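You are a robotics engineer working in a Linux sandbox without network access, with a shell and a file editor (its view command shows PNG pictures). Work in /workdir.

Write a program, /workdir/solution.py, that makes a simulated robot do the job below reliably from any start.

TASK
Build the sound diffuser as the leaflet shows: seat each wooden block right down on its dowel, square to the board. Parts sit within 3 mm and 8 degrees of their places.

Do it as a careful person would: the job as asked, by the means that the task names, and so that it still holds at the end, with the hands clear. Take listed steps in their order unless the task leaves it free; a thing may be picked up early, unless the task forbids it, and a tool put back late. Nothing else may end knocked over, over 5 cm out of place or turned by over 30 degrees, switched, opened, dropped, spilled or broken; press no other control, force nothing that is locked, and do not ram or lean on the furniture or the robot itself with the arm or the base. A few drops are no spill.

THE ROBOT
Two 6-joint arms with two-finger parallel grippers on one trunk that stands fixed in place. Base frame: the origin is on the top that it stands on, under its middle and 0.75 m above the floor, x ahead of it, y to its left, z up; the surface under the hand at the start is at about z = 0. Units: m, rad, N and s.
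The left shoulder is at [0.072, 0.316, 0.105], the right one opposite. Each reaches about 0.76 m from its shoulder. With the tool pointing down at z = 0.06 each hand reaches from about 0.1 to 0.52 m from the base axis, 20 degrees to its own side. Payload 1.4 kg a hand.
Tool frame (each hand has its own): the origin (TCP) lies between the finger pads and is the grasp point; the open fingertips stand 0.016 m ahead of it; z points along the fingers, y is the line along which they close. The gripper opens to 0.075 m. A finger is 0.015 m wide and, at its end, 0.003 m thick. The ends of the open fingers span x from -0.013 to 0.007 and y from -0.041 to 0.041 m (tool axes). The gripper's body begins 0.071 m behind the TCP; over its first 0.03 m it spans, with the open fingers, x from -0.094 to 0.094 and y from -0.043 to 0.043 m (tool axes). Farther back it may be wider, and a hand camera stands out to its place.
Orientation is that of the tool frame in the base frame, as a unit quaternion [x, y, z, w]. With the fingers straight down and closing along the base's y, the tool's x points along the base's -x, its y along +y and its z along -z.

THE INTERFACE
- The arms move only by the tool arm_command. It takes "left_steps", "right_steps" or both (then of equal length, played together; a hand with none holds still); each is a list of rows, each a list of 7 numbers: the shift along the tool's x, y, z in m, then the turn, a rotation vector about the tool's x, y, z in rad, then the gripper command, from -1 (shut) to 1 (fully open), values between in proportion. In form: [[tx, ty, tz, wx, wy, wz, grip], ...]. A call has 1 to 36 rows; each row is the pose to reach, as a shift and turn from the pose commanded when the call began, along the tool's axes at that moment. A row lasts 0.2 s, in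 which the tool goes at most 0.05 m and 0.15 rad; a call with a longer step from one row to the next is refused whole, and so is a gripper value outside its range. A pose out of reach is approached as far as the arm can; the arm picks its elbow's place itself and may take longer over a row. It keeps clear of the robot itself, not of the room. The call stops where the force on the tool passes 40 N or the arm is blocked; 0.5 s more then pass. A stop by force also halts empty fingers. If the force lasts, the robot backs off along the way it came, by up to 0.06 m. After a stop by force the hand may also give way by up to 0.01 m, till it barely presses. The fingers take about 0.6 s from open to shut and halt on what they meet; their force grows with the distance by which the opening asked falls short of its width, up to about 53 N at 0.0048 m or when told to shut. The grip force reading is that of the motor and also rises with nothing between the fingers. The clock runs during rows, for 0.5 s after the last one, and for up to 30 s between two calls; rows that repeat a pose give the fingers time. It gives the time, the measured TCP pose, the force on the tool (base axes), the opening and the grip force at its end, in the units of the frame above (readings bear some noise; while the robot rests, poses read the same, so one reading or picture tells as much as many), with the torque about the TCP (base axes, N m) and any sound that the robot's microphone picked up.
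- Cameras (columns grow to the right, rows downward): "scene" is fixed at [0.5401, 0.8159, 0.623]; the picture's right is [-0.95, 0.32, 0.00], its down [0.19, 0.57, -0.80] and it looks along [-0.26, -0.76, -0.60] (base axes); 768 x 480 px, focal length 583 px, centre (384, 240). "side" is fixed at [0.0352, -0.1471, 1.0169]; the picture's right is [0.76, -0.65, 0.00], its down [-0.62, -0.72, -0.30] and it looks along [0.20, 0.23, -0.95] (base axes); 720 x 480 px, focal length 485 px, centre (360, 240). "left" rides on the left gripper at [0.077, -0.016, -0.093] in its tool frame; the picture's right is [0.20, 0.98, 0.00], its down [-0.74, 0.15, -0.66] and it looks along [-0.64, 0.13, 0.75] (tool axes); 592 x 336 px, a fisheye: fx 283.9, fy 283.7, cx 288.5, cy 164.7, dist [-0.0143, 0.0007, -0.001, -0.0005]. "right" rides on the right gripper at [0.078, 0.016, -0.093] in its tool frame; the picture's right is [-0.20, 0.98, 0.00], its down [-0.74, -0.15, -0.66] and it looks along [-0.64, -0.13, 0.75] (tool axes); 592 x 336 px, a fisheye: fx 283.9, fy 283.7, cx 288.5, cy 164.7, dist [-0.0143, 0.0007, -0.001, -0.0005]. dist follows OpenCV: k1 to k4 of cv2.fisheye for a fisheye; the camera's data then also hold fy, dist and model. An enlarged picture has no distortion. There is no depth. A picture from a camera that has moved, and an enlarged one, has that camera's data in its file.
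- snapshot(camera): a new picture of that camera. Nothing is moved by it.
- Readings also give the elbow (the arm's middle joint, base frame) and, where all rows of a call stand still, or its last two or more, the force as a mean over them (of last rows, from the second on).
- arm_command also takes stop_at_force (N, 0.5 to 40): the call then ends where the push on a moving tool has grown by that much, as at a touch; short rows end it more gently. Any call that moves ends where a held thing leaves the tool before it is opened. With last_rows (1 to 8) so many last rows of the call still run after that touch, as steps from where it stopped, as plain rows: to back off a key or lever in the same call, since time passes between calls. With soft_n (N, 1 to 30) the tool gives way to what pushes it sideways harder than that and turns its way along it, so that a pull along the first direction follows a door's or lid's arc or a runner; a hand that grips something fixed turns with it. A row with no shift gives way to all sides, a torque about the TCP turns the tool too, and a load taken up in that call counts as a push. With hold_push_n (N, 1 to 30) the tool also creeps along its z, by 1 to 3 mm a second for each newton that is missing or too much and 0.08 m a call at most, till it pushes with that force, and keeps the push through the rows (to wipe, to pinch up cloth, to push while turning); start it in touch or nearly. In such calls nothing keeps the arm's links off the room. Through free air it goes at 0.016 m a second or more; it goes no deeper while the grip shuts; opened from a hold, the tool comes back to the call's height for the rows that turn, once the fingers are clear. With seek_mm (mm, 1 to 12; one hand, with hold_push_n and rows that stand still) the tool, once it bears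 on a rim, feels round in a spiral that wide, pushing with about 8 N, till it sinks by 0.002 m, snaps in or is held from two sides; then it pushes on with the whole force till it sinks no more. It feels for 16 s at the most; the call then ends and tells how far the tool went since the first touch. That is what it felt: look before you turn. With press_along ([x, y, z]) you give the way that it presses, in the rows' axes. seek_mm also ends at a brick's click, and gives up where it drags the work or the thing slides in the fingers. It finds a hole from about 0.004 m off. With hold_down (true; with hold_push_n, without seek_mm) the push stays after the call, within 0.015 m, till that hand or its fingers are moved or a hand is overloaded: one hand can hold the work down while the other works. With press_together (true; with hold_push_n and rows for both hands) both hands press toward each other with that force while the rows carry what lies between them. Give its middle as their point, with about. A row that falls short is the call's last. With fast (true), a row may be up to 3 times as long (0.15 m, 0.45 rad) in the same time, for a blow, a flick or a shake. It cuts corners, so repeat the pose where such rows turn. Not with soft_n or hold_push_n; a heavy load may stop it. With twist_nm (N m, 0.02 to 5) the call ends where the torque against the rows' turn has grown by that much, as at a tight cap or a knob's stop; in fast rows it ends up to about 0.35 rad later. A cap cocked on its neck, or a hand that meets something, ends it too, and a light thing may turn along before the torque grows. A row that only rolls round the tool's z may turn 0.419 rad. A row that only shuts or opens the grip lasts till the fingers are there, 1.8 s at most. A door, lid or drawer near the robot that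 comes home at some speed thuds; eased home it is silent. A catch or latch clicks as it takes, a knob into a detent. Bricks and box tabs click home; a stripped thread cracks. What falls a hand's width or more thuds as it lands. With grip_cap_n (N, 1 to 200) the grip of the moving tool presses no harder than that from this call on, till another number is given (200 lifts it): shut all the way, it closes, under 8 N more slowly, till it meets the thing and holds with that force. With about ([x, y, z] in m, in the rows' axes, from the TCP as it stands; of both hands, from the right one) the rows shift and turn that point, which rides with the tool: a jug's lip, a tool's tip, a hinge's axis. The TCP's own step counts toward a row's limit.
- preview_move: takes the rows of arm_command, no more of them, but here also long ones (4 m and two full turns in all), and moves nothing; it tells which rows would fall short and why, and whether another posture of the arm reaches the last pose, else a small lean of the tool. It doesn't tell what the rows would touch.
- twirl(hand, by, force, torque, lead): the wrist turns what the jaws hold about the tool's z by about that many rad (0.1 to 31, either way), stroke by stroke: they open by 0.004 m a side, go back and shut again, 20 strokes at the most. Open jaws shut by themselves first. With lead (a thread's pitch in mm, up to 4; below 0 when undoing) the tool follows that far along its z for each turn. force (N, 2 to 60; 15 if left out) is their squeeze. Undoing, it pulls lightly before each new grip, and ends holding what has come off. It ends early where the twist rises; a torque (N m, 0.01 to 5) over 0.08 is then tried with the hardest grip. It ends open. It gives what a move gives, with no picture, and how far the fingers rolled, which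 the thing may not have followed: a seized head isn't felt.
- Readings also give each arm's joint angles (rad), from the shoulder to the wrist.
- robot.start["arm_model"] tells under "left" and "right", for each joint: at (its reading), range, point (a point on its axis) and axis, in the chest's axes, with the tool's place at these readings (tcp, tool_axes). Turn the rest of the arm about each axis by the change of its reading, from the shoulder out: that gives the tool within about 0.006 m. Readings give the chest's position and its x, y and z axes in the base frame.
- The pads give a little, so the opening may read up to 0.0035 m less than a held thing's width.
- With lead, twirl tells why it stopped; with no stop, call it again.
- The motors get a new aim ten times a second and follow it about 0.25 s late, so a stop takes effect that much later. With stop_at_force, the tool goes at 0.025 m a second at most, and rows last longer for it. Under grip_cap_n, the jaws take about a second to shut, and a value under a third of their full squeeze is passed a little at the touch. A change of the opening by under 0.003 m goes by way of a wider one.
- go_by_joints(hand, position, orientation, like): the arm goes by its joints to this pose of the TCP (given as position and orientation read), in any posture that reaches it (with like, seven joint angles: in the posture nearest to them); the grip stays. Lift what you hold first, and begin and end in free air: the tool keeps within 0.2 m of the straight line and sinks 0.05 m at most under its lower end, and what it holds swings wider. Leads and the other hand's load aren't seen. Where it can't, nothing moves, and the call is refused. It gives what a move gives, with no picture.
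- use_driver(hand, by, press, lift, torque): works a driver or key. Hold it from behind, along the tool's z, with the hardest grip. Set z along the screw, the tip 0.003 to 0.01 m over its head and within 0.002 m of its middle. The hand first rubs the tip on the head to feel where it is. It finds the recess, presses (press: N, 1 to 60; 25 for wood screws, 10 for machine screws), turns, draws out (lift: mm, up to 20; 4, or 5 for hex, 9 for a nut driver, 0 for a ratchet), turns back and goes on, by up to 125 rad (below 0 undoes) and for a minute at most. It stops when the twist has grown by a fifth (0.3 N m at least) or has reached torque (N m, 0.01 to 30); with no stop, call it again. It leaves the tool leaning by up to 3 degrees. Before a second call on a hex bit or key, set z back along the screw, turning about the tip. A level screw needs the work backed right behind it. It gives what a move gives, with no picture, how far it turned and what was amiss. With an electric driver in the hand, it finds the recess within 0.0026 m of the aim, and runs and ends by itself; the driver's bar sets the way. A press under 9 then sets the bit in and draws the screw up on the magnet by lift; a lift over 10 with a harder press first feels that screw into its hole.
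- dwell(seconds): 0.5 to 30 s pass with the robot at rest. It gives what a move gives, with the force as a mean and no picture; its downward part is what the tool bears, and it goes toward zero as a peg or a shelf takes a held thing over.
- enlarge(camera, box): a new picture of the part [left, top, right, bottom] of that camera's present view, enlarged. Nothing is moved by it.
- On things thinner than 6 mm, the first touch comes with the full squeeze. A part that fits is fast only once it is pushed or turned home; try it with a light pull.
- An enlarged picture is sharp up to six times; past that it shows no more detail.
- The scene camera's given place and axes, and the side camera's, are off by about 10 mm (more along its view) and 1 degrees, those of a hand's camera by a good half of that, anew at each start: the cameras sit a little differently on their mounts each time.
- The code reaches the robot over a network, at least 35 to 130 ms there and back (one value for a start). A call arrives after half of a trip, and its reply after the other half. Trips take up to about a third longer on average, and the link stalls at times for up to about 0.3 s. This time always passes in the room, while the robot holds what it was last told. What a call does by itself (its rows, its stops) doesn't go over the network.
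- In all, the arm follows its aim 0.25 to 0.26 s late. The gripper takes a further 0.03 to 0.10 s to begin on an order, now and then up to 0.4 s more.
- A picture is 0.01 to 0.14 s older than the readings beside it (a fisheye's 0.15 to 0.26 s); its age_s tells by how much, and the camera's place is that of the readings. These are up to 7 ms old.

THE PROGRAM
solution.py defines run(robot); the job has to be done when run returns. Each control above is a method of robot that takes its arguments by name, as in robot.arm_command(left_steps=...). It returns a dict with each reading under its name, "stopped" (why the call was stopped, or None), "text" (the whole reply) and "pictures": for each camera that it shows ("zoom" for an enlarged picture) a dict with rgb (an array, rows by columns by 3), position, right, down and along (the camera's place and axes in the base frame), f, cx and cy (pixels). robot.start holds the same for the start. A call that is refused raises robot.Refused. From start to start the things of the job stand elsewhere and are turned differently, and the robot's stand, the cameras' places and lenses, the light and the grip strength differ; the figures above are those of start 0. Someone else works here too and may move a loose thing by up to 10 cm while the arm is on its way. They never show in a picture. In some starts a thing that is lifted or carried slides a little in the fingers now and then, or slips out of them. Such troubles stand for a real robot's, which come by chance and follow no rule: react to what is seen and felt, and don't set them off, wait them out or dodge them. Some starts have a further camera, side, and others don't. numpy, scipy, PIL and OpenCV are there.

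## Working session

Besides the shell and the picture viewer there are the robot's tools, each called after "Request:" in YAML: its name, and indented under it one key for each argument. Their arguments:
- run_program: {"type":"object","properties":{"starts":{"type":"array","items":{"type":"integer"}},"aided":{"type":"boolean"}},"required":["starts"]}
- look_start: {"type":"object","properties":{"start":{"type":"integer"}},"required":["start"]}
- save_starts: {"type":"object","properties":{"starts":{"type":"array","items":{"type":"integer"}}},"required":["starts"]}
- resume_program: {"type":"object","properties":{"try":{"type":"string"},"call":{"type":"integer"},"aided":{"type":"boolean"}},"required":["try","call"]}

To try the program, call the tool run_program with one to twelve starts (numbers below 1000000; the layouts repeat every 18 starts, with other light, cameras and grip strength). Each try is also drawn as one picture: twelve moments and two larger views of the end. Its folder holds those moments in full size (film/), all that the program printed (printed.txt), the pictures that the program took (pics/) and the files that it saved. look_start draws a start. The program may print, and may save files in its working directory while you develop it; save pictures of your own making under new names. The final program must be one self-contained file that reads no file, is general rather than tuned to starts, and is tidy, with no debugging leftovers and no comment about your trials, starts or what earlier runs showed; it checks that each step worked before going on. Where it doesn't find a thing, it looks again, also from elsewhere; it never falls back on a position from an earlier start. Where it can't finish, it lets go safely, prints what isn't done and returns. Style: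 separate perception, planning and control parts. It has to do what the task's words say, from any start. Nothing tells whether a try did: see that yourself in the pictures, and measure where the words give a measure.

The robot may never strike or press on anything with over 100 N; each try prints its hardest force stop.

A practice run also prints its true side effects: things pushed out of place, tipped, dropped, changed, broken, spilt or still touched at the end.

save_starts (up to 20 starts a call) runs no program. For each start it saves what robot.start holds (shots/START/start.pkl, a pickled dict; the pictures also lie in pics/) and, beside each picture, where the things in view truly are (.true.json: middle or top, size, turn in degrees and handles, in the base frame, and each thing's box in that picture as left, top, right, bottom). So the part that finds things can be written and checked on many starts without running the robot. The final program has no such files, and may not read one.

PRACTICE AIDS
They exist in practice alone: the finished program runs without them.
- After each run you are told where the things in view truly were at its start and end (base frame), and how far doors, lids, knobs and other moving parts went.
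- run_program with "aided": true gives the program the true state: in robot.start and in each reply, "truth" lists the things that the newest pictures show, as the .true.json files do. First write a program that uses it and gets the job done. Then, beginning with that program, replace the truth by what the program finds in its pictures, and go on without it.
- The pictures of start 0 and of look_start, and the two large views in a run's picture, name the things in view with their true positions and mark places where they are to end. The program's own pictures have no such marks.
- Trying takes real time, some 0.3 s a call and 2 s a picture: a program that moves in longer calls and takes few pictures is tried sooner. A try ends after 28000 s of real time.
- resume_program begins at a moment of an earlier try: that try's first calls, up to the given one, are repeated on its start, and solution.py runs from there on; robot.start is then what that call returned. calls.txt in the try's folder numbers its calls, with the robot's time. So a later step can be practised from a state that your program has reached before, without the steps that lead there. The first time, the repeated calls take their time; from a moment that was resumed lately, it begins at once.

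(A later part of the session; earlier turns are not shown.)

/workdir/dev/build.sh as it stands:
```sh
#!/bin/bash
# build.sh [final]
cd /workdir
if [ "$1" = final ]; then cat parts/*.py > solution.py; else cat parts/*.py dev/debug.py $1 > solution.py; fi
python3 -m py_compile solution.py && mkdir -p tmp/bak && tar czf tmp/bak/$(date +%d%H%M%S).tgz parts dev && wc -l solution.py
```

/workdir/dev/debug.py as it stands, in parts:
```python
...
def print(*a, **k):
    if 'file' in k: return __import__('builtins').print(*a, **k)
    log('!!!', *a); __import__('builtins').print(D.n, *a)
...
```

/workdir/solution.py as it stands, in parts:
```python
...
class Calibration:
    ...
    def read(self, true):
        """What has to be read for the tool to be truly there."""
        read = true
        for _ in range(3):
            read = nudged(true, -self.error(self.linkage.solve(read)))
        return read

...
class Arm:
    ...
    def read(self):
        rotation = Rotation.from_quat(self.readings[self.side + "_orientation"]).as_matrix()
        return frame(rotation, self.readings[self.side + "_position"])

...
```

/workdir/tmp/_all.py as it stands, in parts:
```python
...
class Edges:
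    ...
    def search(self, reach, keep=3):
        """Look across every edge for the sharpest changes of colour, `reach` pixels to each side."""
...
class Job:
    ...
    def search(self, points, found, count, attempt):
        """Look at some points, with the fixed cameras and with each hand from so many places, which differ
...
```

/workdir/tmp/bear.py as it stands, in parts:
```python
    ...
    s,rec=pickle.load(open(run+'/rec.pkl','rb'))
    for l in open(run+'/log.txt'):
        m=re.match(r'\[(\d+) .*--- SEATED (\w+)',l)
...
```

Request:
run_program:
  starts: [75,80,87,88,89,91,92,94,96,97,99,100]
  aided: true

```text
start 75: the program ran to its end; ended at 740 s after 436 calls; force stops 0; side effects: none; picture: runs/028_start75/film.png
truly, at the start (base frame, m): short wooden block middle [0.093, -0.067, 0.015], turned 169.0 degrees; short wooden block middle [0.163, 0.278, 0.015], turned -161.0 degrees; short wooden block middle [0.203, 0.142, 0.015], turned -59.0 degrees; medium wooden block middle [0.329, -0.123, 0.028], turned 9.0 degrees; medium wooden block middle [0.294, 0.433, 0.028], turned -36.0 degrees; medium wooden block middle [0.437, -0.192, 0.028], turned -30.0 degrees; long wooden block middle [0.128, 0.069, 0.04], turned -67.0 degrees; long wooden block middle [0.432, 0.261, 0.04], turned -96.0 degrees; long wooden block middle [0.363, -0.205, 0.04], turned -53.0 degrees; long wooden block middle [0.327, 0.277, 0.04], turned -107.0 degrees; longest wooden block middle [0.523, 0.308, 0.053], turned -45.0 degrees; longest wooden block middle [0.433, 0.359, 0.053], turned -60.0 degrees; longest wooden block middle [0.45, -0.084, 0.053], turned 20.0 degrees; body sleeve middle [0.45, -0.295, 0.032], turned -90.0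 degrees; head grille middle [0.41, -0.385, 0.035], turned -90.0 degrees; trim ring middle [0.31, -0.295, 0.005], turned -90.0 degrees
truly, at the end (base frame, m): short wooden block middle [0.308, 0.142, 0.033], turned -180.0 degrees; short wooden block middle [0.391, 0.101, 0.033], turned -90.0 degrees; short wooden block middle [0.349, 0.059, 0.033], turned -91.0 degrees; medium wooden block middle [0.433, 0.101, 0.046], turned 91.0 degrees; medium wooden block middle [0.349, 0.142, 0.046], turned -90.0 degrees; medium wooden block middle [0.308, 0.018, 0.046], turned -90.0 degrees; long wooden block middle [0.432, 0.142, 0.058], turned 0.0 degrees; long wooden block middle [0.391, 0.059, 0.058], turned -90.0 degrees; long wooden block middle [0.349, 0.018, 0.058], turned -90.0 degrees; long wooden block middle [0.308, 0.101, 0.058], turned -180.0 degrees; longest wooden block middle [0.432, 0.059, 0.071], turned -90.0 degrees; longest wooden block middle [0.349, 0.101, 0.071], turned -91.0 degrees; longest wooden block middle [0.391, 0.018, 0.071], turned 90.0 degrees; microphone chassis on its stand middle [0.38, -0.52, 0.056], turned -90.0 degrees; transformer can middle [0.28, -0.385, 0.015], turned -90.0 degrees; head grille middle [0.41, -0.385, 0.035], turned -90.0 degrees
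436 All thirteen blocks are seated.

start 80: the program ran to its end; ended at 696 s after 418 calls; force stops 0; side effects: none; picture: runs/028_start80/film.png
truly, at the start (base frame, m): short wooden block middle [0.191, -0.057, 0.015], turned 96.0 degrees; short wooden block middle [0.183, 0.283, 0.015], turned -58.0 degrees; short wooden block middle [0.258, 0.321, 0.015], turned -120.0 degrees; medium wooden block middle [0.422, -0.059, 0.028], turned -128.0 degrees; medium wooden block middle [0.3, 0.468, 0.028], turned -47.0 degrees; medium wooden block middle [0.466, -0.149, 0.028], turned -71.0 degrees; long wooden block middle [0.13, 0.065, 0.04], turned -103.0 degrees; long wooden block middle [0.415, 0.313, 0.04], turned -96.0 degrees; long wooden block middle [0.347, -0.125, 0.04], turned -15.0 degrees; long wooden block middle [0.348, 0.34, 0.04], turned -95.0 degrees; longest wooden block middle [0.474, 0.307, 0.053], turned -89.0 degrees; longest wooden block middle [0.461, 0.429, 0.053], turned -125.0 degrees; longest wooden block middle [0.497, -0.054, 0.053], turned 104.0 degrees; head grille middle [0.41, -0.335, 0.035], turned -90.0 degrees; body sleeve middle [0.45, -0.245, 0.032], turned -90.0 degrees; trim ring middle [0.31, -0.245, 0.005], turned -90.0 degrees
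truly, at the end (base frame, m): short wooden block middle [0.391, 0.151, 0.033], turned 90.0 degrees; short wooden block middle [0.308, 0.192, 0.033], turned 0.0 degrees; short wooden block middle [0.35, 0.109, 0.033], turned -180.0 degrees; medium wooden block middle [0.432, 0.151, 0.046], turned -90.0 degrees; medium wooden block middle [0.349, 0.192, 0.046], turned -90.0 degrees; medium wooden block middle [0.308, 0.068, 0.046], turned -90.0 degrees; long wooden block middle [0.432, 0.192, 0.058], turned -91.0 degrees; long wooden block middle [0.391, 0.109, 0.058], turned -90.0 degrees; long wooden block middle [0.349, 0.068, 0.058], turned -89.0 degrees; long wooden block middle [0.308, 0.151, 0.058], turned -180.0 degrees; longest wooden block middle [0.432, 0.109, 0.071], turned -90.0 degrees; longest wooden block middle [0.349, 0.151, 0.071], turned 180.0 degrees; longest wooden block middle [0.391, 0.068, 0.071], turned 180.0 degrees; microphone chassis on its stand middle [0.38, -0.47, 0.056], turned -90.0 degrees; transformer can middle [0.28, -0.335, 0.015], turned -90.0 degrees; head grille middle [0.41, -0.335, 0.035], turned -90.0 degrees
418 All thirteen blocks are seated.

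start 87: the program ran to its end; ended at 742 s after 420 calls; force stops 0; side effects: none; picture: runs/028_start87/film.png
truly, at the start (base frame, m): short wooden block middle [0.242, -0.391, 0.015], turned -155.0 degrees; short wooden block middle [0.128, 0.088, 0.015], turned -49.0 degrees; short wooden block middle [0.286, 0.055, 0.015], turned -107.0 degrees; medium wooden block middle [0.296, -0.282, 0.028], turned -86.0 degrees; medium wooden block middle [0.319, 0.257, 0.028], turned -59.0 degrees; medium wooden block middle [0.35, -0.422, 0.028], turned -70.0 degrees; long wooden block middle [0.206, -0.232, 0.04], turned 13.0 degrees; long wooden block middle [0.403, 0.067, 0.04], turned -93.0 degrees; long wooden block middle [0.335, -0.352, 0.04], turned -74.0 degrees; long wooden block middle [0.199, -0.024, 0.04], turned -107.0 degrees; longest wooden block middle [0.493, 0.083, 0.053], turned 71.0 degrees; longest wooden block middle [0.422, 0.165, 0.053], turned -118.0 degrees; longest wooden block middle [0.414, -0.287, 0.053], turned 42.0 degrees; diffuser back board middle [0.37, -0.12, 0.017], turned -90.0 degrees; body sleeve middle [0.45, -0.495, 0.032], turned -90.0 degrees; trim ring middle [0.31, -0.495, 0.005], turned -90.0 degrees
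truly, at the end (base frame, m): short wooden block middle [0.349, -0.141, 0.033], turned -90.0 degrees; short wooden block middle [0.308, -0.058, 0.033], turned 90.0 degrees; short wooden block middle [0.391, -0.099, 0.033], turned 0.0 degrees; medium wooden block middle [0.432, -0.099, 0.046], turned -180.0 degrees; medium wooden block middle [0.349, -0.058, 0.046], turned -90.0 degrees; medium wooden block middle [0.308, -0.182, 0.046], turned 0.0 degrees; long wooden block middle [0.308, -0.099, 0.058], turned -90.0 degrees; long wooden block middle [0.432, -0.058, 0.058], turned -90.0 degrees; long wooden block middle [0.349, -0.182, 0.058], turned -90.0 degrees; long wooden block middle [0.391, -0.141, 0.058], turned -180.0 degrees; longest wooden block middle [0.349, -0.099, 0.071], turned 0.0 degrees; longest wooden block middle [0.391, -0.182, 0.071], turned 179.0 degrees; longest wooden block middle [0.433, -0.141, 0.071], turned 0.0 degrees; address label middle [0.385, 0.61, 0.075], turned -90.0 degrees; red tape gun middle [0.164, 0.554, 0.029], turned 10.0 degrees; transformer can middle [0.28, -0.585, 0.015], turned -90.0 degrees
420 All thirteen blocks are seated.

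start 88: the program ran to its end; ended at 734 s after 432 calls; force stops 0; side effects: none; picture: runs/028_start88/film.png
truly, at the start (base frame, m): short wooden block middle [0.252, -0.205, 0.015], turned -65.0 degrees; short wooden block middle [0.17, 0.212, 0.015], turned -67.0 degrees; short wooden block middle [0.244, 0.303, 0.015], turned -105.0 degrees; medium wooden block middle [0.358, -0.102, 0.028], turned -110.0 degrees; medium wooden block middle [0.317, 0.382, 0.028], turned 149.0 degrees; medium wooden block middle [0.434, -0.165, 0.028], turned 170.0 degrees; long wooden block middle [0.168, 0.012, 0.04], turned 102.0 degrees; long wooden block middle [0.404, 0.261, 0.04], turned -111.0 degrees; long wooden block middle [0.259, -0.122, 0.04], turned -100.0 degrees; long wooden block middle [0.32, 0.26, 0.04], turned -62.0 degrees; longest wooden block middle [0.482, 0.256, 0.053], turned 53.0 degrees; longest wooden block middle [0.467, 0.329, 0.053], turned -66.0 degrees; longest wooden block middle [0.428, -0.075, 0.053], turned -100.0 degrees; body sleeve middle [0.45, -0.295, 0.032], turned -90.0 degrees; head grille middle [0.41, -0.385, 0.035], turned -90.0 degrees; trim ring middle [0.31, -0.295, 0.005], turned -90.0 degrees
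truly, at the end (base frame, m): short wooden block middle [0.349, 0.059, 0.033], turned 0.0 degrees; short wooden block middle [0.391, 0.101, 0.033], turned -180.0 degrees; short wooden block middle [0.308, 0.142, 0.033], turned 0.0 degrees; medium wooden block middle [0.349, 0.142, 0.046], turned -90.0 degrees; medium wooden block middle [0.432, 0.101, 0.046], turned 0.0 degrees; medium wooden block middle [0.308, 0.017, 0.046], turned 180.0 degrees; long wooden block middle [0.391, 0.059, 0.058], turned 180.0 degrees; long wooden block middle [0.308, 0.101, 0.058], turned -90.0 degrees; long wooden block middle [0.349, 0.018, 0.058], turned 0.0 degrees; long wooden block middle [0.432, 0.142, 0.058], turned 180.0 degrees; longest wooden block middle [0.432, 0.059, 0.071], turned 90.0 degrees; longest wooden block middle [0.349, 0.101, 0.071], turned -90.0 degrees; longest wooden block middle [0.391, 0.018, 0.071], turned -90.0 degrees; microphone chassis on its stand middle [0.38, -0.52, 0.056], turned -90.0 degrees; head grille middle [0.41, -0.385, 0.035], turned -90.0 degrees; red tape gun middle [0.164, 0.754, 0.029], turned 10.0 degrees
432 All thirteen blocks are seated.

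start 89: the program ran to its end; ended at 749 s after 437 calls; force stops 0; side effects: none; picture: runs/028_start89/film.png
truly, at the start (base frame, m): short wooden block middle [0.35, -0.249, 0.015], turned -86.0 degrees; short wooden block middle [0.262, 0.264, 0.015], turned -44.0 degrees; short wooden block middle [0.159, 0.119, 0.015], turned -112.0 degrees; medium wooden block middle [0.231, -0.188, 0.028], turned -70.0 degrees; medium wooden block middle [0.329, 0.255, 0.028], turned -85.0 degrees; medium wooden block middle [0.449, -0.313, 0.028], turned -73.0 degrees; long wooden block middle [0.137, -0.03, 0.04], turned -95.0 degrees; long wooden block middle [0.424, 0.15, 0.04], turned -75.0 degrees; long wooden block middle [0.28, -0.264, 0.04], turned 87.0 degrees; long wooden block middle [0.351, 0.141, 0.04], turned -77.0 degrees; longest wooden block middle [0.495, 0.195, 0.053], turned -102.0 degrees; longest wooden block middle [0.426, 0.216, 0.053], turned -66.0 degrees; longest wooden block middle [0.414, -0.209, 0.053], turned -60.0 degrees; body sleeve middle [0.45, -0.395, 0.032], turned -90.0 degrees; trim ring middle [0.31, -0.395, 0.005], turned -90.0 degrees; head grille middle [0.41, -0.485, 0.035], turned -90.0 degrees
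truly, at the end (base frame, m): short wooden block middle [0.349, -0.041, 0.033], turned 0.0 degrees; short wooden block middle [0.391, 0.001, 0.033], turned -91.0 degrees; short wooden block middle [0.308, 0.042, 0.033], turned 180.0 degrees; medium wooden block middle [0.349, 0.042, 0.046], turned -180.0 degrees; medium wooden block middle [0.432, 0.001, 0.046], turned -90.0 degrees; medium wooden block middle [0.308, -0.082, 0.046], turned -90.0 degrees; long wooden block middle [0.391, -0.041, 0.058], turned 180.0 degrees; long wooden block middle [0.308, 0.001, 0.058], turned 0.0 degrees; long wooden block middle [0.349, -0.082, 0.058], turned 0.0 degrees; long wooden block middle [0.432, 0.042, 0.058], turned -180.0 degrees; longest wooden block middle [0.349, 0.001, 0.071], turned -90.0 degrees; longest wooden block middle [0.432, -0.041, 0.071], turned -91.0 degrees; longest wooden block middle [0.391, -0.082, 0.071], turned -91.0 degrees; transformer can middle [0.28, -0.485, 0.015], turned -90.0 degrees; red tape gun middle [0.164, 0.654, 0.029], turned 10.0 degrees; address label middle [0.385, 0.71, 0.075], turned -90.0 degrees
437 All thirteen blocks are seated.

start 91: the program ran to its end; ended at 753 s after 440 calls; force stops 0; side effects: none; picture: runs/028_start91/film.png
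truly, at the start (base frame, m): short wooden block middle [0.208, -0.322, 0.015], turned -128.0 degrees; short wooden block middle [0.209, 0.255, 0.015], turned -115.0 degrees; short wooden block middle [0.189, 0.085, 0.015], turned -117.0 degrees; medium wooden block middle [0.293, -0.161, 0.028], turned -59.0 degrees; medium wooden block middle [0.333, 0.246, 0.028], turned 90.0 degrees; medium wooden block middle [0.387, -0.241, 0.028], turned -116.0 degrees; long wooden block middle [0.223, -0.159, 0.04], turned -105.0 degrees; long wooden block middle [0.458, 0.128, 0.04], turned -124.0 degrees; long wooden block middle [0.363, -0.325, 0.04], turned -31.0 degrees; long wooden block middle [0.324, 0.184, 0.04], turned -95.0 degrees; longest wooden block middle [0.529, 0.191, 0.053], turned -103.0 degrees; longest wooden block middle [0.421, 0.242, 0.053], turned -85.0 degrees; longest wooden block middle [0.458, -0.161, 0.053], turned -34.0 degrees; body sleeve middle [0.45, -0.395, 0.032], turned -90.0 degrees; trim ring middle [0.31, -0.395, 0.005], turned -90.0 degrees; head grille middle [0.41, -0.485, 0.035], turned -90.0 degrees
truly, at the end (base frame, m): short wooden block middle [0.349, -0.041, 0.033], turned 1.0 degrees; short wooden block middle [0.391, 0.001, 0.033], turned -180.0 degrees; short wooden block middle [0.308, 0.042, 0.033], turned -180.0 degrees; medium wooden block middle [0.349, 0.042, 0.046], turned -90.0 degrees; medium wooden block middle [0.308, -0.082, 0.046], turned 0.0 degrees; medium wooden block middle [0.432, 0.001, 0.046], turned 180.0 degrees; long wooden block middle [0.349, -0.082, 0.058], turned 180.0 degrees; long wooden block middle [0.308, 0.001, 0.058], turned -90.0 degrees; long wooden block middle [0.391, -0.041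, 0.058], turned -90.0 degrees; long wooden block middle [0.432, 0.042, 0.058], turned -90.0 degrees; longest wooden block middle [0.349, 0.001, 0.071], turned -90.0 degrees; longest wooden block middle [0.391, -0.082, 0.071], turned 180.0 degrees; longest wooden block middle [0.432, -0.041, 0.071], turned 0.0 degrees; transformer can middle [0.28, -0.485, 0.015], turned -90.0 degrees; red tape gun middle [0.164, 0.654, 0.029], turned 10.0 degrees; address label middle [0.385, 0.71, 0.075], turned -90.0 degrees
72 the short block left the right hand
440 All thirteen blocks are seated.

start 92: the program ran to its end; ended at 734 s after 411 calls; force stops 0; side effects: none; picture: runs/028_start92/film.png
truly, at the start (base frame, m): short wooden block middle [0.217, -0.221, 0.015], turned 116.0 degrees; short wooden block middle [0.169, 0.149, 0.015], turned -89.0 degrees; short wooden block middle [0.236, 0.155, 0.015], turned -106.0 degrees; medium wooden block middle [0.399, -0.214, 0.028], turned -115.0 degrees; medium wooden block middle [0.337, 0.262, 0.028], turned 78.0 degrees; medium wooden block middle [0.449, -0.326, 0.028], turned -101.0 degrees; long wooden block middle [0.174, -0.11, 0.04], turned 23.0 degrees; long wooden block middle [0.455, 0.121, 0.04], turned -117.0 degrees; long wooden block middle [0.338, -0.295, 0.04], turned -34.0 degrees; long wooden block middle [0.343, 0.179, 0.04], turned -76.0 degrees; longest wooden block middle [0.518, 0.21, 0.053], turned -69.0 degrees; longest wooden block middle [0.409, 0.26, 0.053], turned -60.0 degrees; longest wooden block middle [0.468, -0.225, 0.053], turned -177.0 degrees; body sleeve middle [0.45, -0.395, 0.032], turned -90.0 degrees; trim ring middle [0.31, -0.395, 0.005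], turned -90.0 degrees; head grille middle [0.41, -0.485, 0.035], turned -90.0 degrees
truly, at the end (base frame, m): short wooden block middle [0.308, 0.042, 0.033], turned 90.0 degrees; short wooden block middle [0.349, -0.041, 0.033], turned -180.0 degrees; short wooden block middle [0.391, 0.001, 0.033], turned -90.0 degrees; medium wooden block middle [0.432, 0.001, 0.046], turned -90.0 degrees; medium wooden block middle [0.349, 0.042, 0.046], turned 90.0 degrees; medium wooden block middle [0.308, -0.082, 0.046], turned 180.0 degrees; long wooden block middle [0.391, -0.041, 0.058], turned 0.0 degrees; long wooden block middle [0.308, 0.001, 0.058], turned -90.0 degrees; long wooden block middle [0.349, -0.082, 0.058], turned -90.0 degrees; long wooden block middle [0.432, 0.042, 0.058], turned -180.0 degrees; longest wooden block middle [0.349, 0.001, 0.071], turned -90.0 degrees; longest wooden block middle [0.432, -0.041, 0.071], turned -90.0 degrees; longest wooden block middle [0.391, -0.082, 0.071], turned -180.0 degrees; transformer can middle [0.28, -0.485, 0.015], turned -90.0 degrees; red tape gun middle [0.164, 0.654, 0.029], turned 10.0 degrees; address label middle [0.385, 0.71, 0.075], turned -90.0 degrees
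411 All thirteen blocks are seated.

start 94: the program ran to its end; ended at 732 s after 436 calls; force stops 0; side effects: none; picture: runs/028_start94/film.png
truly, at the start (base frame, m): short wooden block middle [0.081, -0.089, 0.015], turned 59.0 degrees; short wooden block middle [0.225, 0.313, 0.015], turned -103.0 degrees; short wooden block middle [0.159, 0.213, 0.015], turned -93.0 degrees; medium wooden block middle [0.324, -0.084, 0.028], turned -107.0 degrees; medium wooden block middle [0.406, 0.422, 0.028], turned -44.0 degrees; medium wooden block middle [0.394, -0.169, 0.028], turned -106.0 degrees; long wooden block middle [0.183, -0.04, 0.04], turned 28.0 degrees; long wooden block middle [0.415, 0.238, 0.04], turned -97.0 degrees; long wooden block middle [0.323, -0.219, 0.04], turned -116.0 degrees; long wooden block middle [0.225, 0.164, 0.04], turned -116.0 degrees; longest wooden block middle [0.493, 0.257, 0.053], turned -87.0 degrees; longest wooden block middle [0.342, 0.351, 0.053], turned -65.0 degrees; longest wooden block middle [0.424, -0.095, 0.053], turned -71.0 degrees; body sleeve middle [0.45, -0.295, 0.032], turned -90.0 degrees; head grille middle [0.41, -0.385, 0.035], turned -90.0 degrees; trim ring middle [0.31, -0.295, 0.005], turned -90.0 degrees
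truly, at the end (base frame, m): short wooden block middle [0.308, 0.142, 0.033], turned 90.0 degrees; short wooden block middle [0.391, 0.101, 0.033], turned 179.0 degrees; short wooden block middle [0.349, 0.059, 0.033], turned 180.0 degrees; medium wooden block middle [0.432, 0.101, 0.046], turned 0.0 degrees; medium wooden block middle [0.349, 0.142, 0.046], turned 0.0 degrees; medium wooden block middle [0.308, 0.018, 0.046], turned -180.0 degrees; long wooden block middle [0.391, 0.059, 0.058], turned 180.0 degrees; long wooden block middle [0.432, 0.142, 0.058], turned 180.0 degrees; long wooden block middle [0.308, 0.101, 0.058], turned -90.0 degrees; long wooden block middle [0.349, 0.018, 0.058], turned 0.0 degrees; longest wooden block middle [0.349, 0.101, 0.071], turned -90.0 degrees; longest wooden block middle [0.432, 0.059, 0.071], turned -90.0 degrees; longest wooden block middle [0.391, 0.018, 0.071], turned -90.0 degrees; microphone chassis on its stand middle [0.38, -0.52, 0.056], turned -90.0 degrees; transformer can middle [0.28, -0.385, 0.015], turned -90.0 degrees; head grille middle [0.41, -0.385, 0.035], turned -90.0 degrees
111 there is no free way for the left arm
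436 All thirteen blocks are seated.

start 96: the program ran to its end; ended at 745 s after 430 calls; force stops 0; side effects: none; picture: runs/028_start96/film.png
truly, at the start (base frame, m): short wooden block middle [0.22, -0.229, 0.015], turned 64.0 degrees; short wooden block middle [0.305, 0.386, 0.015], turned -13.0 degrees; short wooden block middle [0.159, 0.159, 0.015], turned -109.0 degrees; medium wooden block middle [0.346, -0.082, 0.028], turned -80.0 degrees; medium wooden block middle [0.264, 0.319, 0.028], turned -68.0 degrees; medium wooden block middle [0.434, -0.201, 0.028], turned -87.0 degrees; long wooden block middle [0.221, -0.057, 0.04], turned 151.0 degrees; long wooden block middle [0.408, 0.239, 0.04], turned -131.0 degrees; long wooden block middle [0.346, -0.166, 0.04], turned -59.0 degrees; long wooden block middle [0.314, 0.252, 0.04], turned -80.0 degrees; longest wooden block middle [0.486, 0.254, 0.053], turned -98.0 degrees; longest wooden block middle [0.412, 0.353, 0.053], turned -92.0 degrees; longest wooden block middle [0.451, -0.092, 0.053], turned -100.0 degrees; body sleeve middle [0.45, -0.295, 0.032], turned -90.0 degrees; head grille middle [0.41, -0.385, 0.035], turned -90.0 degrees; trim ring middle [0.31, -0.295, 0.005], turned -90.0 degrees
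truly, at the end (base frame, m): short wooden block middle [0.349, 0.059, 0.033], turned 90.0 degrees; short wooden block middle [0.308, 0.142, 0.033], turned 180.0 degrees; short wooden block middle [0.391, 0.101, 0.033], turned -90.0 degrees; medium wooden block middle [0.432, 0.101, 0.046], turned -90.0 degrees; medium wooden block middle [0.349, 0.142, 0.046], turned 0.0 degrees; medium wooden block middle [0.308, 0.018, 0.046], turned -89.0 degrees; long wooden block middle [0.432, 0.142, 0.058], turned -179.0 degrees; long wooden block middle [0.308, 0.101, 0.058], turned -90.0 degrees; long wooden block middle [0.349, 0.018, 0.058], turned -90.0 degrees; long wooden block middle [0.391, 0.059, 0.058], turned -90.0 degrees; longest wooden block middle [0.432, 0.059, 0.071], turned -90.0 degrees; longest wooden block middle [0.349, 0.101, 0.071], turned -90.0 degrees; longest wooden block middle [0.391, 0.018, 0.071], turned 0.0 degrees; microphone chassis on its stand middle [0.38, -0.52, 0.056], turned -90.0 degrees; transformer can middle [0.28, -0.385, 0.015], turned -90.0 degrees; red tape gun middle [0.164, 0.754, 0.029], turned 10.0 degrees
70 the short block left the left hand
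430 All thirteen blocks are seated.

start 97: the program ran to its end; ended at 619 s after 373 calls; force stops 0; side effects: none; picture: runs/028_start97/film.png
truly, at the start (base frame, m): short wooden block middle [0.171, -0.08, 0.015], turned -66.0 degrees; short wooden block middle [0.168, 0.403, 0.015], turned -95.0 degrees; short wooden block middle [0.246, 0.395, 0.015], turned -104.0 degrees; medium wooden block middle [0.27, 0.037, 0.028], turned -79.0 degrees; medium wooden block middle [0.333, 0.529, 0.028], turned -106.0 degrees; medium wooden block middle [0.356, 0.0, 0.028], turned 116.0 degrees; long wooden block middle [0.177, 0.062, 0.04], turned -53.0 degrees; long wooden block middle [0.455, 0.38, 0.04], turned -88.0 degrees; long wooden block middle [0.3, -0.072, 0.04], turned -118.0 degrees; long wooden block middle [0.328, 0.326, 0.04], turned -72.0 degrees; longest wooden block middle [0.537, 0.412, 0.053], turned -71.0 degrees; longest wooden block middle [0.341, 0.414, 0.053], turned -101.0 degrees; longest wooden block middle [0.443, 0.037, 0.053], turned 117.0 degrees; head grille middle [0.41, -0.285, 0.035], turned -90.0 degrees; body sleeve middle [0.45, -0.195, 0.032], turned -90.0 degrees; transformer can middle [0.28, -0.285, 0.015], turned -90.0 degrees
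truly, at the end (base frame, m): short wooden block middle [0.391, 0.201, 0.033], turned 0.0 degrees; short wooden block middle [0.35, 0.159, 0.033], turned 90.0 degrees; short wooden block middle [0.308, 0.242, 0.033], turned 180.0 degrees; medium wooden block middle [0.433, 0.201, 0.046], turned -90.0 degrees; medium wooden block middle [0.308, 0.118, 0.046], turned -90.0 degrees; medium wooden block middle [0.349, 0.242, 0.046], turned 90.0 degrees; long wooden block middle [0.432, 0.242, 0.058], turned 0.0 degrees; long wooden block middle [0.308, 0.201, 0.058], turned -90.0 degrees; long wooden block middle [0.391, 0.159, 0.058], turned -90.0 degrees; long wooden block middle [0.349, 0.118, 0.058], turned -90.0 degrees; longest wooden block middle [0.349, 0.201, 0.071], turned -90.0 degrees; longest wooden block middle [0.391, 0.118, 0.071], turned -180.0 degrees; longest wooden block middle [0.432, 0.159, 0.071], turned 180.0 degrees; microphone chassis on its stand middle [0.38, -0.42, 0.056], turned -90.0 degrees; transformer can middle [0.28, -0.285, 0.015], turned -90.0 degrees; head grille middle [0.41, -0.285, 0.035], turned -90.0 degrees
373 All thirteen blocks are seated.

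start 99: the program ran to its end; ended at 692 s after 411 calls; force stops 0; side effects: none; picture: runs/028_start99/film.png
truly, at the start (base frame, m): short wooden block middle [0.169, -0.141, 0.015], turned 166.0 degrees; short wooden block middle [0.345, 0.301, 0.015], turned -50.0 degrees; short wooden block middle [0.225, 0.324, 0.015], turned -74.0 degrees; medium wooden block middle [0.234, 0.032, 0.028], turned -99.0 degrees; medium wooden block middle [0.338, 0.375, 0.028], turned 19.0 degrees; medium wooden block middle [0.369, -0.122, 0.028], turned -59.0 degrees; long wooden block middle [0.138, 0.082, 0.04], turned -32.0 degrees; long wooden block middle [0.419, 0.316, 0.04], turned -86.0 degrees; long wooden block middle [0.255, -0.06, 0.04], turned 164.0 degrees; long wooden block middle [0.211, 0.202, 0.04], turned -87.0 degrees; longest wooden block middle [0.502, 0.342, 0.053], turned -168.0 degrees; longest wooden block middle [0.507, 0.405, 0.053], turned 87.0 degrees; longest wooden block middle [0.443, -0.052, 0.053], turned -169.0 degrees; head grille middle [0.41, -0.335, 0.035], turned -90.0 degrees; body sleeve middle [0.45, -0.245, 0.032], turned -90.0 degrees; trim ring middle [0.31, -0.245, 0.005], turned -90.0 degrees
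truly, at the end (base frame, m): short wooden block middle [0.308, 0.192, 0.033], turned -90.0 degrees; short wooden block middle [0.391, 0.151, 0.033], turned -1.0 degrees; short wooden block middle [0.35, 0.109, 0.033], turned 89.0 degrees; medium wooden block middle [0.432, 0.151, 0.046], turned 0.0 degrees; medium wooden block middle [0.349, 0.192, 0.046], turned 0.0 degrees; medium wooden block middle [0.308, 0.068, 0.046], turned -90.0 degrees; long wooden block middle [0.349, 0.068, 0.058], turned 90.0 degrees; long wooden block middle [0.308, 0.151, 0.058], turned -90.0 degrees; long wooden block middle [0.432, 0.192, 0.058], turned -90.0 degrees; long wooden block middle [0.391, 0.109, 0.058], turned 0.0 degrees; longest wooden block middle [0.432, 0.109, 0.071], turned 180.0 degrees; longest wooden block middle [0.349, 0.151, 0.071], turned 90.0 degrees; longest wooden block middle [0.391, 0.068, 0.071], turned -90.0 degrees; microphone chassis on its stand middle [0.38, -0.47, 0.056], turned -90.0 degrees; transformer can middle [0.28, -0.335, 0.015], turned -90.0 degrees; head grille middle [0.41, -0.335, 0.035], turned -90.0 degrees
411 All thirteen blocks are seated.

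start 100: the program ran to its end; ended at 692 s after 408 calls; force stops 0; side effects: none; picture: runs/028_start100/film.png
truly, at the start (base frame, m): short wooden block middle [0.119, -0.149, 0.015], turned -64.0 degrees; short wooden block middle [0.18, 0.246, 0.015], turned -53.0 degrees; short wooden block middle [0.208, 0.128, 0.015], turned -10.0 degrees; medium wooden block middle [0.334, -0.086, 0.028], turned -76.0 degrees; medium wooden block middle [0.342, 0.349, 0.028], turned -98.0 degrees; medium wooden block middle [0.354, -0.219, 0.028], turned -101.0 degrees; long wooden block middle [0.237, -0.091, 0.04], turned 49.0 degrees; long wooden block middle [0.416, 0.241, 0.04], turned -119.0 degrees; long wooden block middle [0.345, -0.154, 0.04], turned -83.0 degrees; long wooden block middle [0.325, 0.238, 0.04], turned -89.0 degrees; longest wooden block middle [0.546, 0.267, 0.053], turned -63.0 degrees; longest wooden block middle [0.464, 0.32, 0.053], turned -70.0 degrees; longest wooden block middle [0.441, -0.094, 0.053], turned -83.0 degrees; body sleeve middle [0.45, -0.295, 0.032], turned -90.0 degrees; head grille middle [0.41, -0.385, 0.035], turned -90.0 degrees; trim ring middle [0.31, -0.295, 0.005], turned -90.0 degrees
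truly, at the end (base frame, m): short wooden block middle [0.349, 0.059, 0.033], turned 0.0 degrees; short wooden block middle [0.308, 0.142, 0.033], turned -90.0 degrees; short wooden block middle [0.391, 0.101, 0.033], turned 0.0 degrees; medium wooden block middle [0.432, 0.101, 0.046], turned 0.0 degrees; medium wooden block middle [0.349, 0.142, 0.046], turned -180.0 degrees; medium wooden block middle [0.308, 0.018, 0.046], turned -179.0 degrees; long wooden block middle [0.391, 0.059, 0.058], turned 180.0 degrees; long wooden block middle [0.432, 0.142, 0.058], turned 90.0 degrees; long wooden block middle [0.349, 0.018, 0.058], turned -90.0 degrees; long wooden block middle [0.308, 0.101, 0.058], turned -90.0 degrees; longest wooden block middle [0.432, 0.059, 0.071], turned -90.0 degrees; longest wooden block middle [0.349, 0.101, 0.071], turned -90.0 degrees; longest wooden block middle [0.391, 0.018, 0.071], turned -90.0 degrees; microphone chassis on its stand middle [0.38, -0.52, 0.056], turned -90.0 degrees; transformer can middle [0.28, -0.385, 0.015], turned -90.0 degrees; red tape gun middle [0.164, 0.754, 0.029], turned 10.0 degrees
408 All thirteen blocks are seated.
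```

```bash
cd /workdir; grep -n "find_strayed\|!!! [^A]\|SWEEP\|INSPECTED\|###\|UNLOCATED\|cmd " runs/028_*/log.txt | sed 's/np.float64//g; s/runs\/028_//; s/\/log.txt//' | cut -c1-170; echo; grep -c "lost:" runs/028_*/log.txt | sed 's/runs\/028_//; s/\/log.txt//' | tr '\n' ' '; echo; python3 dev/loadset.py $(cd runs; ls -d 028_*) | awk '{ if ($0 ~ /no truth/) nt++; else print } END {print nt, "no truth"}' | python3 -c "
import sys,re
for l in sys.stdin:
    m=re.search(r'\[(.*)\] tilt est (\S+) true (\S+)',l)
    if not m: print(l.strip()); continue
    e=max(abs(float(x)) for x in m[1].split())
    if e>2.8 or abs(float(m[2])-float(m[3]))>2.5: print(l.strip())
"
```

```text
start100:186:[383 650s] look l UNLOCATED moved [-0.  0. -0.  0.  0. -0.] longest [459.6 316.5   0.3] [ 0.1 -0.1 20.4] 
start75:103:[251 448s] look l UNLOCATED moved [-0. -0.  0.  0. -0. -0.] long [128.4  65.8  -0.2] [-0.  -0.1 22.7] 
start75:192:[413 701s] look l UNLOCATED moved [ 0.  0. -0.  0.  0.  0.] longest [431.6 359.5   0.1] [-0.1  0.1 30.6] 
start80:191:[393 655s] look l UNLOCATED moved [-0.  0. -0. -0.  0. -0.] longest [455.9 434.8   0.2] [ -0.3   0.2 -35.4] 
start88:52:[144 287s]    cmd l 15 [ 6.4 -0.4 23.9  0.2  0.3  0.2] {'stop_at_force': 15} F [ 1.1 -0.9  1.5] w 39.2 stopped in row 15 (left hand): the force on the tool cha
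start88:197:[406 691s] look l UNLOCATED moved [-0. -0. -0. -0.  0.  0.] longest [463.5 336.6  -0.1] [-0.2  0.5 23.7] 
start91:12:[72 162s]    cmd r 25 [-376.4   45.6   38.7   -8.1   -2.   -37.4] {} F [5.3 3.7 2. ] w 0.0 stopped in row 16 (right hand): the held thing left the tool; the co
start91:13:[72 162s] !!! the short block left the right hand
start91:18:[94 205s] find_strayed short 6 views 13s (array([ 350.2, -194.3,   15. ]), [0.0, -0.0, -1.0], 'rests', True, [-0.0, (0.41), (0.02), -0.0, (0.65), -0.0], [0.0, 
start91:175:[363 628s] look r UNLOCATED moved [-0.  0. -0. -0.  0.  0.] longest [ 457.7 -173.3   -0. ] [ -0.2  -0.3 -34. ] 
start91:204:[411 701s] look l UNLOCATED moved [0. 0. 0. 0. 0. 0.] longest [531.6 181.4   0. ] [  0.1   0.4 -13.1] 
start92:181:[380 676s] look l UNLOCATED moved [-0. -0.  0. -0.  0.  0.] longest [517.1 211.3   0.1] [ 0.  -0.  20.6] 
start94:40:[111 216s] !!! there is no free way for the left arm
start94:161:[320 551s]    cmd r 15 [ 9.3  1.3 23.9  0.   0.   0.2] {'stop_at_force': 15} F [-3.2 -4.5 -1.4] w 39.3 stopped in row 9 (right hand): the force on the tool ch
start96:11:[70 165s]    cmd l 15 [ -5.1 125.  -33.  -17.4   5.2 -61.5] {} F [ 2.4 -1.6  1.3] w 0.0 stopped in row 12 (left hand): the held thing left the tool; the comman
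start96:12:[70 165s] !!! the short block left the left hand
start96:18:[89 190s] find_strayed short 6 views 10s (array([175.2, 161.1,  15. ]), [-0.0, 0.0, 1.0], 'rests', True, [(0.28), (0.61), (0.5), (0.57), (0.68), -0.0], [1.0, 0
start97:155:[296 500s] look l UNLOCATED moved [ 0. -0.  0.  0.  0. -0.] longest [447.2  45.5  -0. ] [ 0.2  0.1 26.3] 
start97:185:[345 574s] look l UNLOCATED moved [-0.  0. -0. -0.  0. -0.] longest [540.1 423.2   0.1] [-0.1  0.3 19.4] 
start99:196:[388 650s] look l UNLOCATED moved [ 0. -0.  0. -0.  0. -0.] longest [504.9 406.5   0.2] [-0.   0.  -3.4] 

start100:0 start75:0 start80:0 start87:0 start88:15 start89:0 start91:4 start92:0 start94:0 start96:4 start97:0 start99:0 
538
no truth
```

```bash
cd /workdir && sed 's/np.float64//g' runs/028_start88/log.txt | grep -n "lost:\|TAKE" | cut -c1-150 | sed -n 1,26p; sed 's/np.float64//g' runs/028_start94/log.txt | cut -c1-170 | sed -n 155,167p
```

```text
4:[57 114s] === TAKE left short [166.  215.8   0. ] [-0.  -0.  23.4] tilt 0  to (1, 1) strain 1.2 heading -89
23:[89 188s] === TAKE right short [ 253.1 -201.9   -0. ] [-0.   0.  24.9] tilt 18  to (2, 2) strain 0.2 heading 1
38:[117 235s] === TAKE left short [240.1 307.7   0. ] [ -0.    0.  -14.7] tilt 18  to (3, 0) strain 0.4 heading 1
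40:[124 254s] look l ok moved [ 0.3  1.   0.1  0.1 -0.3  0.1]  lost:['medium']
41:[126 256s] look l ok moved [-0.3 -0.1 -0.2 -0.   0.   0. ]  lost:['medium']
42:[128 259s] look l ok moved [ 0.4 -0.2  0.2 -0.  -0.  -0.1]  lost:['medium']
44:[131 262s] look l ok moved [-0.  -0.3 -0.2 -0.   0.  -0. ] short [240.7 307.6   0.1] [  0.   -0.  -14.6] lost:['medium']
49:[136 274s] look l ok moved [-0.5  0.6  0.1  0.   0.4  0.1] short@(3, 0) [-1.5 -0.7 36.3] [ 0.1  0.1 -0.6] lost:['medium']
51:[143 282s] look l ok moved [ 0.1 -0.1  0.  -0.   0.  -0. ] short@(3, 0) [-0.1  0.  20.8] [-0.3 -0.2  0.3] lost:['medium']
53:[148 291s] look l ok moved [-0.1  0.  -0.2 -0.  -0.   0. ]  lost:['medium']
55:[150 291s] === TAKE left medium [240.6 415.7   0. ] [  0.    0.  -24.7] tilt 18  to (0, 1) strain 0.3 heading -89
56:[153 298s] look l ok moved [-0.3 -1.  -0.1 -0.2  0.1 -0.2]  lost:['longest']
57:[155 301s] look l ok moved [-0.2  0.2 -0.   0.   0.   0. ]  lost:['longest']
58:[157 303s] look l ok moved [-0.  -0.2 -0.1  0.1 -0.  -0. ]  lost:['longest']
60:[159 305s] look l ok moved [ 0.1  0.2  0.1 -0.  -0.   0. ] medium [241.1 414.6   0.1] [ -0.1   0.  -24.4] lost:['longest']
65:[164 318s] look l ok moved [-0.4  0.1  0.9  0.1 -0.2  0.1] medium@(0, 1) [10.7 -1.2 37.3] [-0.2  0.  -0.2] lost:['longest']
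67:[169 325s] look l ok moved [ 0.2  0.  -0.5  0.   0.   0. ] medium@(0, 1) [-0.1 -0.4 20.8] [0.1 0.1 0.2] lost:['longest']
68:[174 333s] look l ok moved [-0.4 -1.  -0.  -0.   0.  -0.1]  lost:['longest']
70:[177 333s] look l ok moved [-0.  -0.4  0.1 -0.  -0.  -0. ]  lost:['longest']
72:[181 348s] === TAKE left medium [359.1 -96.9   0. ] [ -0.    0.  -20.4] tilt 26  to (2, 0) strain 0.5 heading 1
86:[206 385s] === TAKE right medium [ 436.3 -159.5    0. ] [ -0.   0. -10.] tilt 18  to (3, 3) strain 0.0 heading 1
104:[238 431s] === TAKE left long [315.9 265.4   0. ] [-0.   0.  28.4] tilt 26  to (0, 0) strain 0.2 heading -89
118:[266 479s] === TAKE left long [166.7  14.5   0. ] [-0.  -0.  12.5] tilt 18  to (1, 2) strain 0.0 heading 1
133:[291 517s] === TAKE left long [ 259.6 -119.1   -0. ] [  0.    0.  -10.4] tilt 18  to (2, 3) strain 0.1 heading 1
148:[314 552s] === TAKE left long [400.6 267.6   0. ] [  0.    0.  -21.2] tilt 18  to (3, 1) strain 0.0 heading 1
164:[339 589s] === TAKE left longest [479.6 262.9   0. ] [ -0.    0.  -37.3] tilt 26  to (0, 2) strain 0.1 heading 1
[308 536s]    load None 66 0.71 change [ 0.   0.  -0.1  0.   0.  -0. ] vs plan [ 0.8 -0.3 -0.4  0.5  0.1 -0.3]
[308 536s] look r ok moved [-0.2  1.1  1.1 -0.   0.  -0. ] long@(3, 1) [-12.8 -13.3  38. ] [-0.3  0.2  0.1] 
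[315 544s]    load None 67 0.79 change [-0.1 -0.   0.   0.  -0.   0. ] vs plan [ 0.7 -0.3 -0.3  0.6  0.1 -0.3]
[315 544s] look r ok moved [-0.8  0.8 -0.6 -0.1 -0.   0.2] long@(3, 1) [ 0.3  0.1 19.6] [-0.  -0.1 -0. ] 
[319 548s]    load None 65 0.83 change [ 0.  0.  0. -0.  0. -0.] vs plan [ 0.7 -0.3 -0.3  0.5  0.1 -0.3]
[319 548s] look r ok moved [-0.2  0.2  0.2  0.  -0.   0. ] long@(3, 1) [-0.1 -0.1 21.3] [-0.  -0.   0.2] 
[320 551s]    cmd r 15 [ 9.3  1.3 23.9  0.   0.   0.2] {'stop_at_force': 15} F [-3.2 -4.5 -1.4] w 39.3 stopped in row 9 (right hand): the force on the tool changed by as 
[325 556s]    load None 67 0.76 change [-0.  0. -0. -0.  0.  0.] vs plan [ 0.7 -0.3 -0.3  0.5  0.1 -0.3]
[325 556s] look r ok moved [ 0.5 -0.2  0.  -0.  -0.  -0.1] long@(3, 1) [ 0.   0.5 21.4] [0.1 0.1 0.2] 
[330 564s] look r ok moved [-0.3  0.2  0.1  0.   0.   0.1]  
[330 564s] --- SEATED long@(3, 1) [ 0.3 -0.1 -0. ] [-0.1  0.1 -0. ]
[330 564s] === TAKE left longest [351.5 349.1   0. ] [-0.  -0.  25.3] tilt 26  to (0, 2) strain 0.1 heading -0
[336 579s] look l ok moved [-0.5  0.3  0.6 -0.  -0.1  0.1]  
```

```bash
cd /workdir && dev/build.sh final && awk 'length>120{print "LONG",NR}' solution.py && python3 - <<'EOF'
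import ast,re,collections
src=open('/workdir/solution.py').read(); tree=ast.parse(src)
uses=collections.Counter()
for n in ast.walk(tree):
    if isinstance(n,ast.Name) and isinstance(n.ctx,ast.Load): uses[n.id]+=1
    if isinstance(n,ast.Attribute) and isinstance(n.ctx,ast.Load): uses[n.attr]+=1
for n in ast.walk(tree):
    if isinstance(n,(ast.FunctionDef,ast.ClassDef)) and not uses[n.name] and not n.name.startswith('__'): print('unused def',n.name)
    if isinstance(n,ast.Attribute) and isinstance(n.ctx,ast.Store) and not uses[n.attr]: print('unused attr',n.attr,n.lineno)
    if isinstance(n,(ast.Import,ast.ImportFrom)):
        for a in n.names:
            if not uses[a.asname or a.name]: print('unused import',a.name)
    if isinstance(n,ast.Name) and isinstance(n.ctx,ast.Store) and not uses[n.id] and n.id!='_': print('unused name',n.id,n.lineno)
for f in ast.walk(tree):
    if isinstance(f,ast.FunctionDef):
        loads={n.id for n in ast.walk(f) if isinstance(n,ast.Name) and isinstance(n.ctx,ast.Load)}
        for n in ast.walk(f):
            if isinstance(n,ast.Name) and isinstance(n.ctx,ast.Store) and n.id not in loads and n.id!='_': print('unused local',f.name,n.id)
        for a in f.args.args:
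            if a.arg not in loads and a.arg!='self': print('unused arg',f.name,a.arg)
for i,l in enumerate(src.split('\n'),1):
    if re.search(r'truth|open\(|pickle|debug|TODO|\btries\b.*start|earlier run|layout|imwrite',l): print(i,l)
EOF
grep -n "print(" solution.py
```

```text
2320 solution.py
unused def run
unused arg hides grow
unused arg outline eye
unused arg outline pixel
unused arg hides eye
unused arg hides grow
2038:                print(setback)
2297:                print(setback)
2305:                print(setback)
2310:        print("Not done: " + "; ".join(faults) + "." if faults else "All thirteen blocks are seated.")
2319:        print(setback)
```

```bash
cd /workdir && grep -n "#\|\"\"\"" parts/10_geometry.py parts/15_arm_model.py parts/30_finding.py | grep -v "====" | cut -d: -f3- | sed 's/^ *//' | cut -c1-150
```

```text
# Geometry. Most of these take one pose or an array of poses.
"""A pose from three axes that are given to a few digits only."""
"""Points given in a frame, expressed in that frame's parent."""
"""The pose shifted, and turned about its own origin, along the parent's axes."""
"""Poses along the straight way from one pose to another."""
"""What a twist about one point of a body comes to about a point this far from it."""
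"""The covariance of a pose from spreads in metres and degrees, each one number or one an axis."""
"""An angle's distance from the nearest quarter turn."""
"""How far points lie outside a box; negative inside."""
"""Points on a box's edges and faces."""
"""Which points the box hides from the eye."""
# The arms as models: joints, shape, and how the true tool differs from the one that is read
"""The six joints of one arm: a turret, three joints in an upright plane, a swivel and a roll."""
"""For each row of angles: the tool's pose, and a point on each joint's axis and that axis."""
"""The joints' geometric angles; the elbow's is zero where the tool is out of reach."""
"""How many radians a posture is from the nearest end of a joint, or from a stretched elbow."""
"""Balls (x, y, z, radius) in the tool frame that cover the fingers, the gripper and its camera."""
if radius > 0.005:  # the finger's outer ridge
for x, z in ((-0.057, -0.045), (-0.072, -0.051), (-0.088, -0.055))]  # where the fingers flare out
"""Learns from located pictures where the tool truly is when the joints read given angles.
"""
"""For each row of angles: the tool's twist for a unit of each cause."""
"""What has to be read for the tool to be truly there."""
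"""Let the remainder fade with the way from the last picture, and give the tool's covariance."""
"""Take in that a picture moved the tool by this twist and narrowed its covariance."""
# Perception: finding the board, the blocks and the fingers
# Brightness, red over green and green over blue, as logarithms and against the bare table:
# the usual value and its spread.
"""The colour of the bare table to one camera."""
"""Give the view, for every material, a picture of how likely each pixel shows it (0 to 255)."""
glare = odds["short top"]  # the table looks as pale where the lamps shine back from it
"""Turn the view by up to `span` radians to where most of the bodies' edges meet the picture's."""
"""The board's pose by this view's own camera data; or None."""
"""How much of the block's faces shows its colour, over the points that nothing hides."""
"""For a box at each of many places: how much the colour changes across its edges."""
"""Likely poses of a block of this kind standing on the table that the known bodies leave unexplained."""
"""The share of the block's outline in sight, the share of that which is there, and its colour share."""
"""How much a view speaks for a block, or against it."""
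"""How much of what shows round a block is the table."""
"""The blocks standing on the table that a located view shows besides the known bodies."""
"""For a block at each of many poses: how well its edges and its colour agree with the picture, where
nothing hides them, looking `blur` metres to each side of an edge."""
"""For each place of a grid: how much the views show a colour of this kind there that no known block explains."""
"""Breeds poses for a block of some kind toward those that all the views bear out."""
FLAT, FREE = np.array([0.6, 0.6, 0, 0, 0, 25]), np.repeat([0.6, 25], 3)  # how the offspring differ
"""The best few poses that stand, and that lie, on the table or on the board."""
"""The best pose of any attitude at each of the places with the most votes."""
"""A block of this kind in any attitude over an area, from located views; or None."""
"""How strongly a view says that the hole is at the block's foot (above zero) or at its top (below)."""
"""Where a held block is now if it has slid between the pads, as it does mostly downward; else None."""
across = np.abs(edges.placed()[1] @ pinch[:3, 1]) > 0.7  # only such edges tell much about a slide
"""Fit a held block, given its doubt in the frame of the pinch. Gives the share of its edges that show."""
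"""The outline of the two fingers as their hand's camera sees them, in the tool frame."""
# x, y beyond half the opening, z
"""Leave the gripper out of its own camera's picture."""
"""The hand camera's true place in the tool frame, from pictures of the same part of its view; or None.
"""
```

```bash
cd /workdir && cp solution.py tmp/final_v1.py && md5sum solution.py && ls runs/028_start75
```

```text
c1f475de41839067fbb499a3e868498a  solution.py
calls.txt
dbg
film
film.png
loads.pkl
log.txt
pics
printed.txt
rec.pkl
solution.py
```

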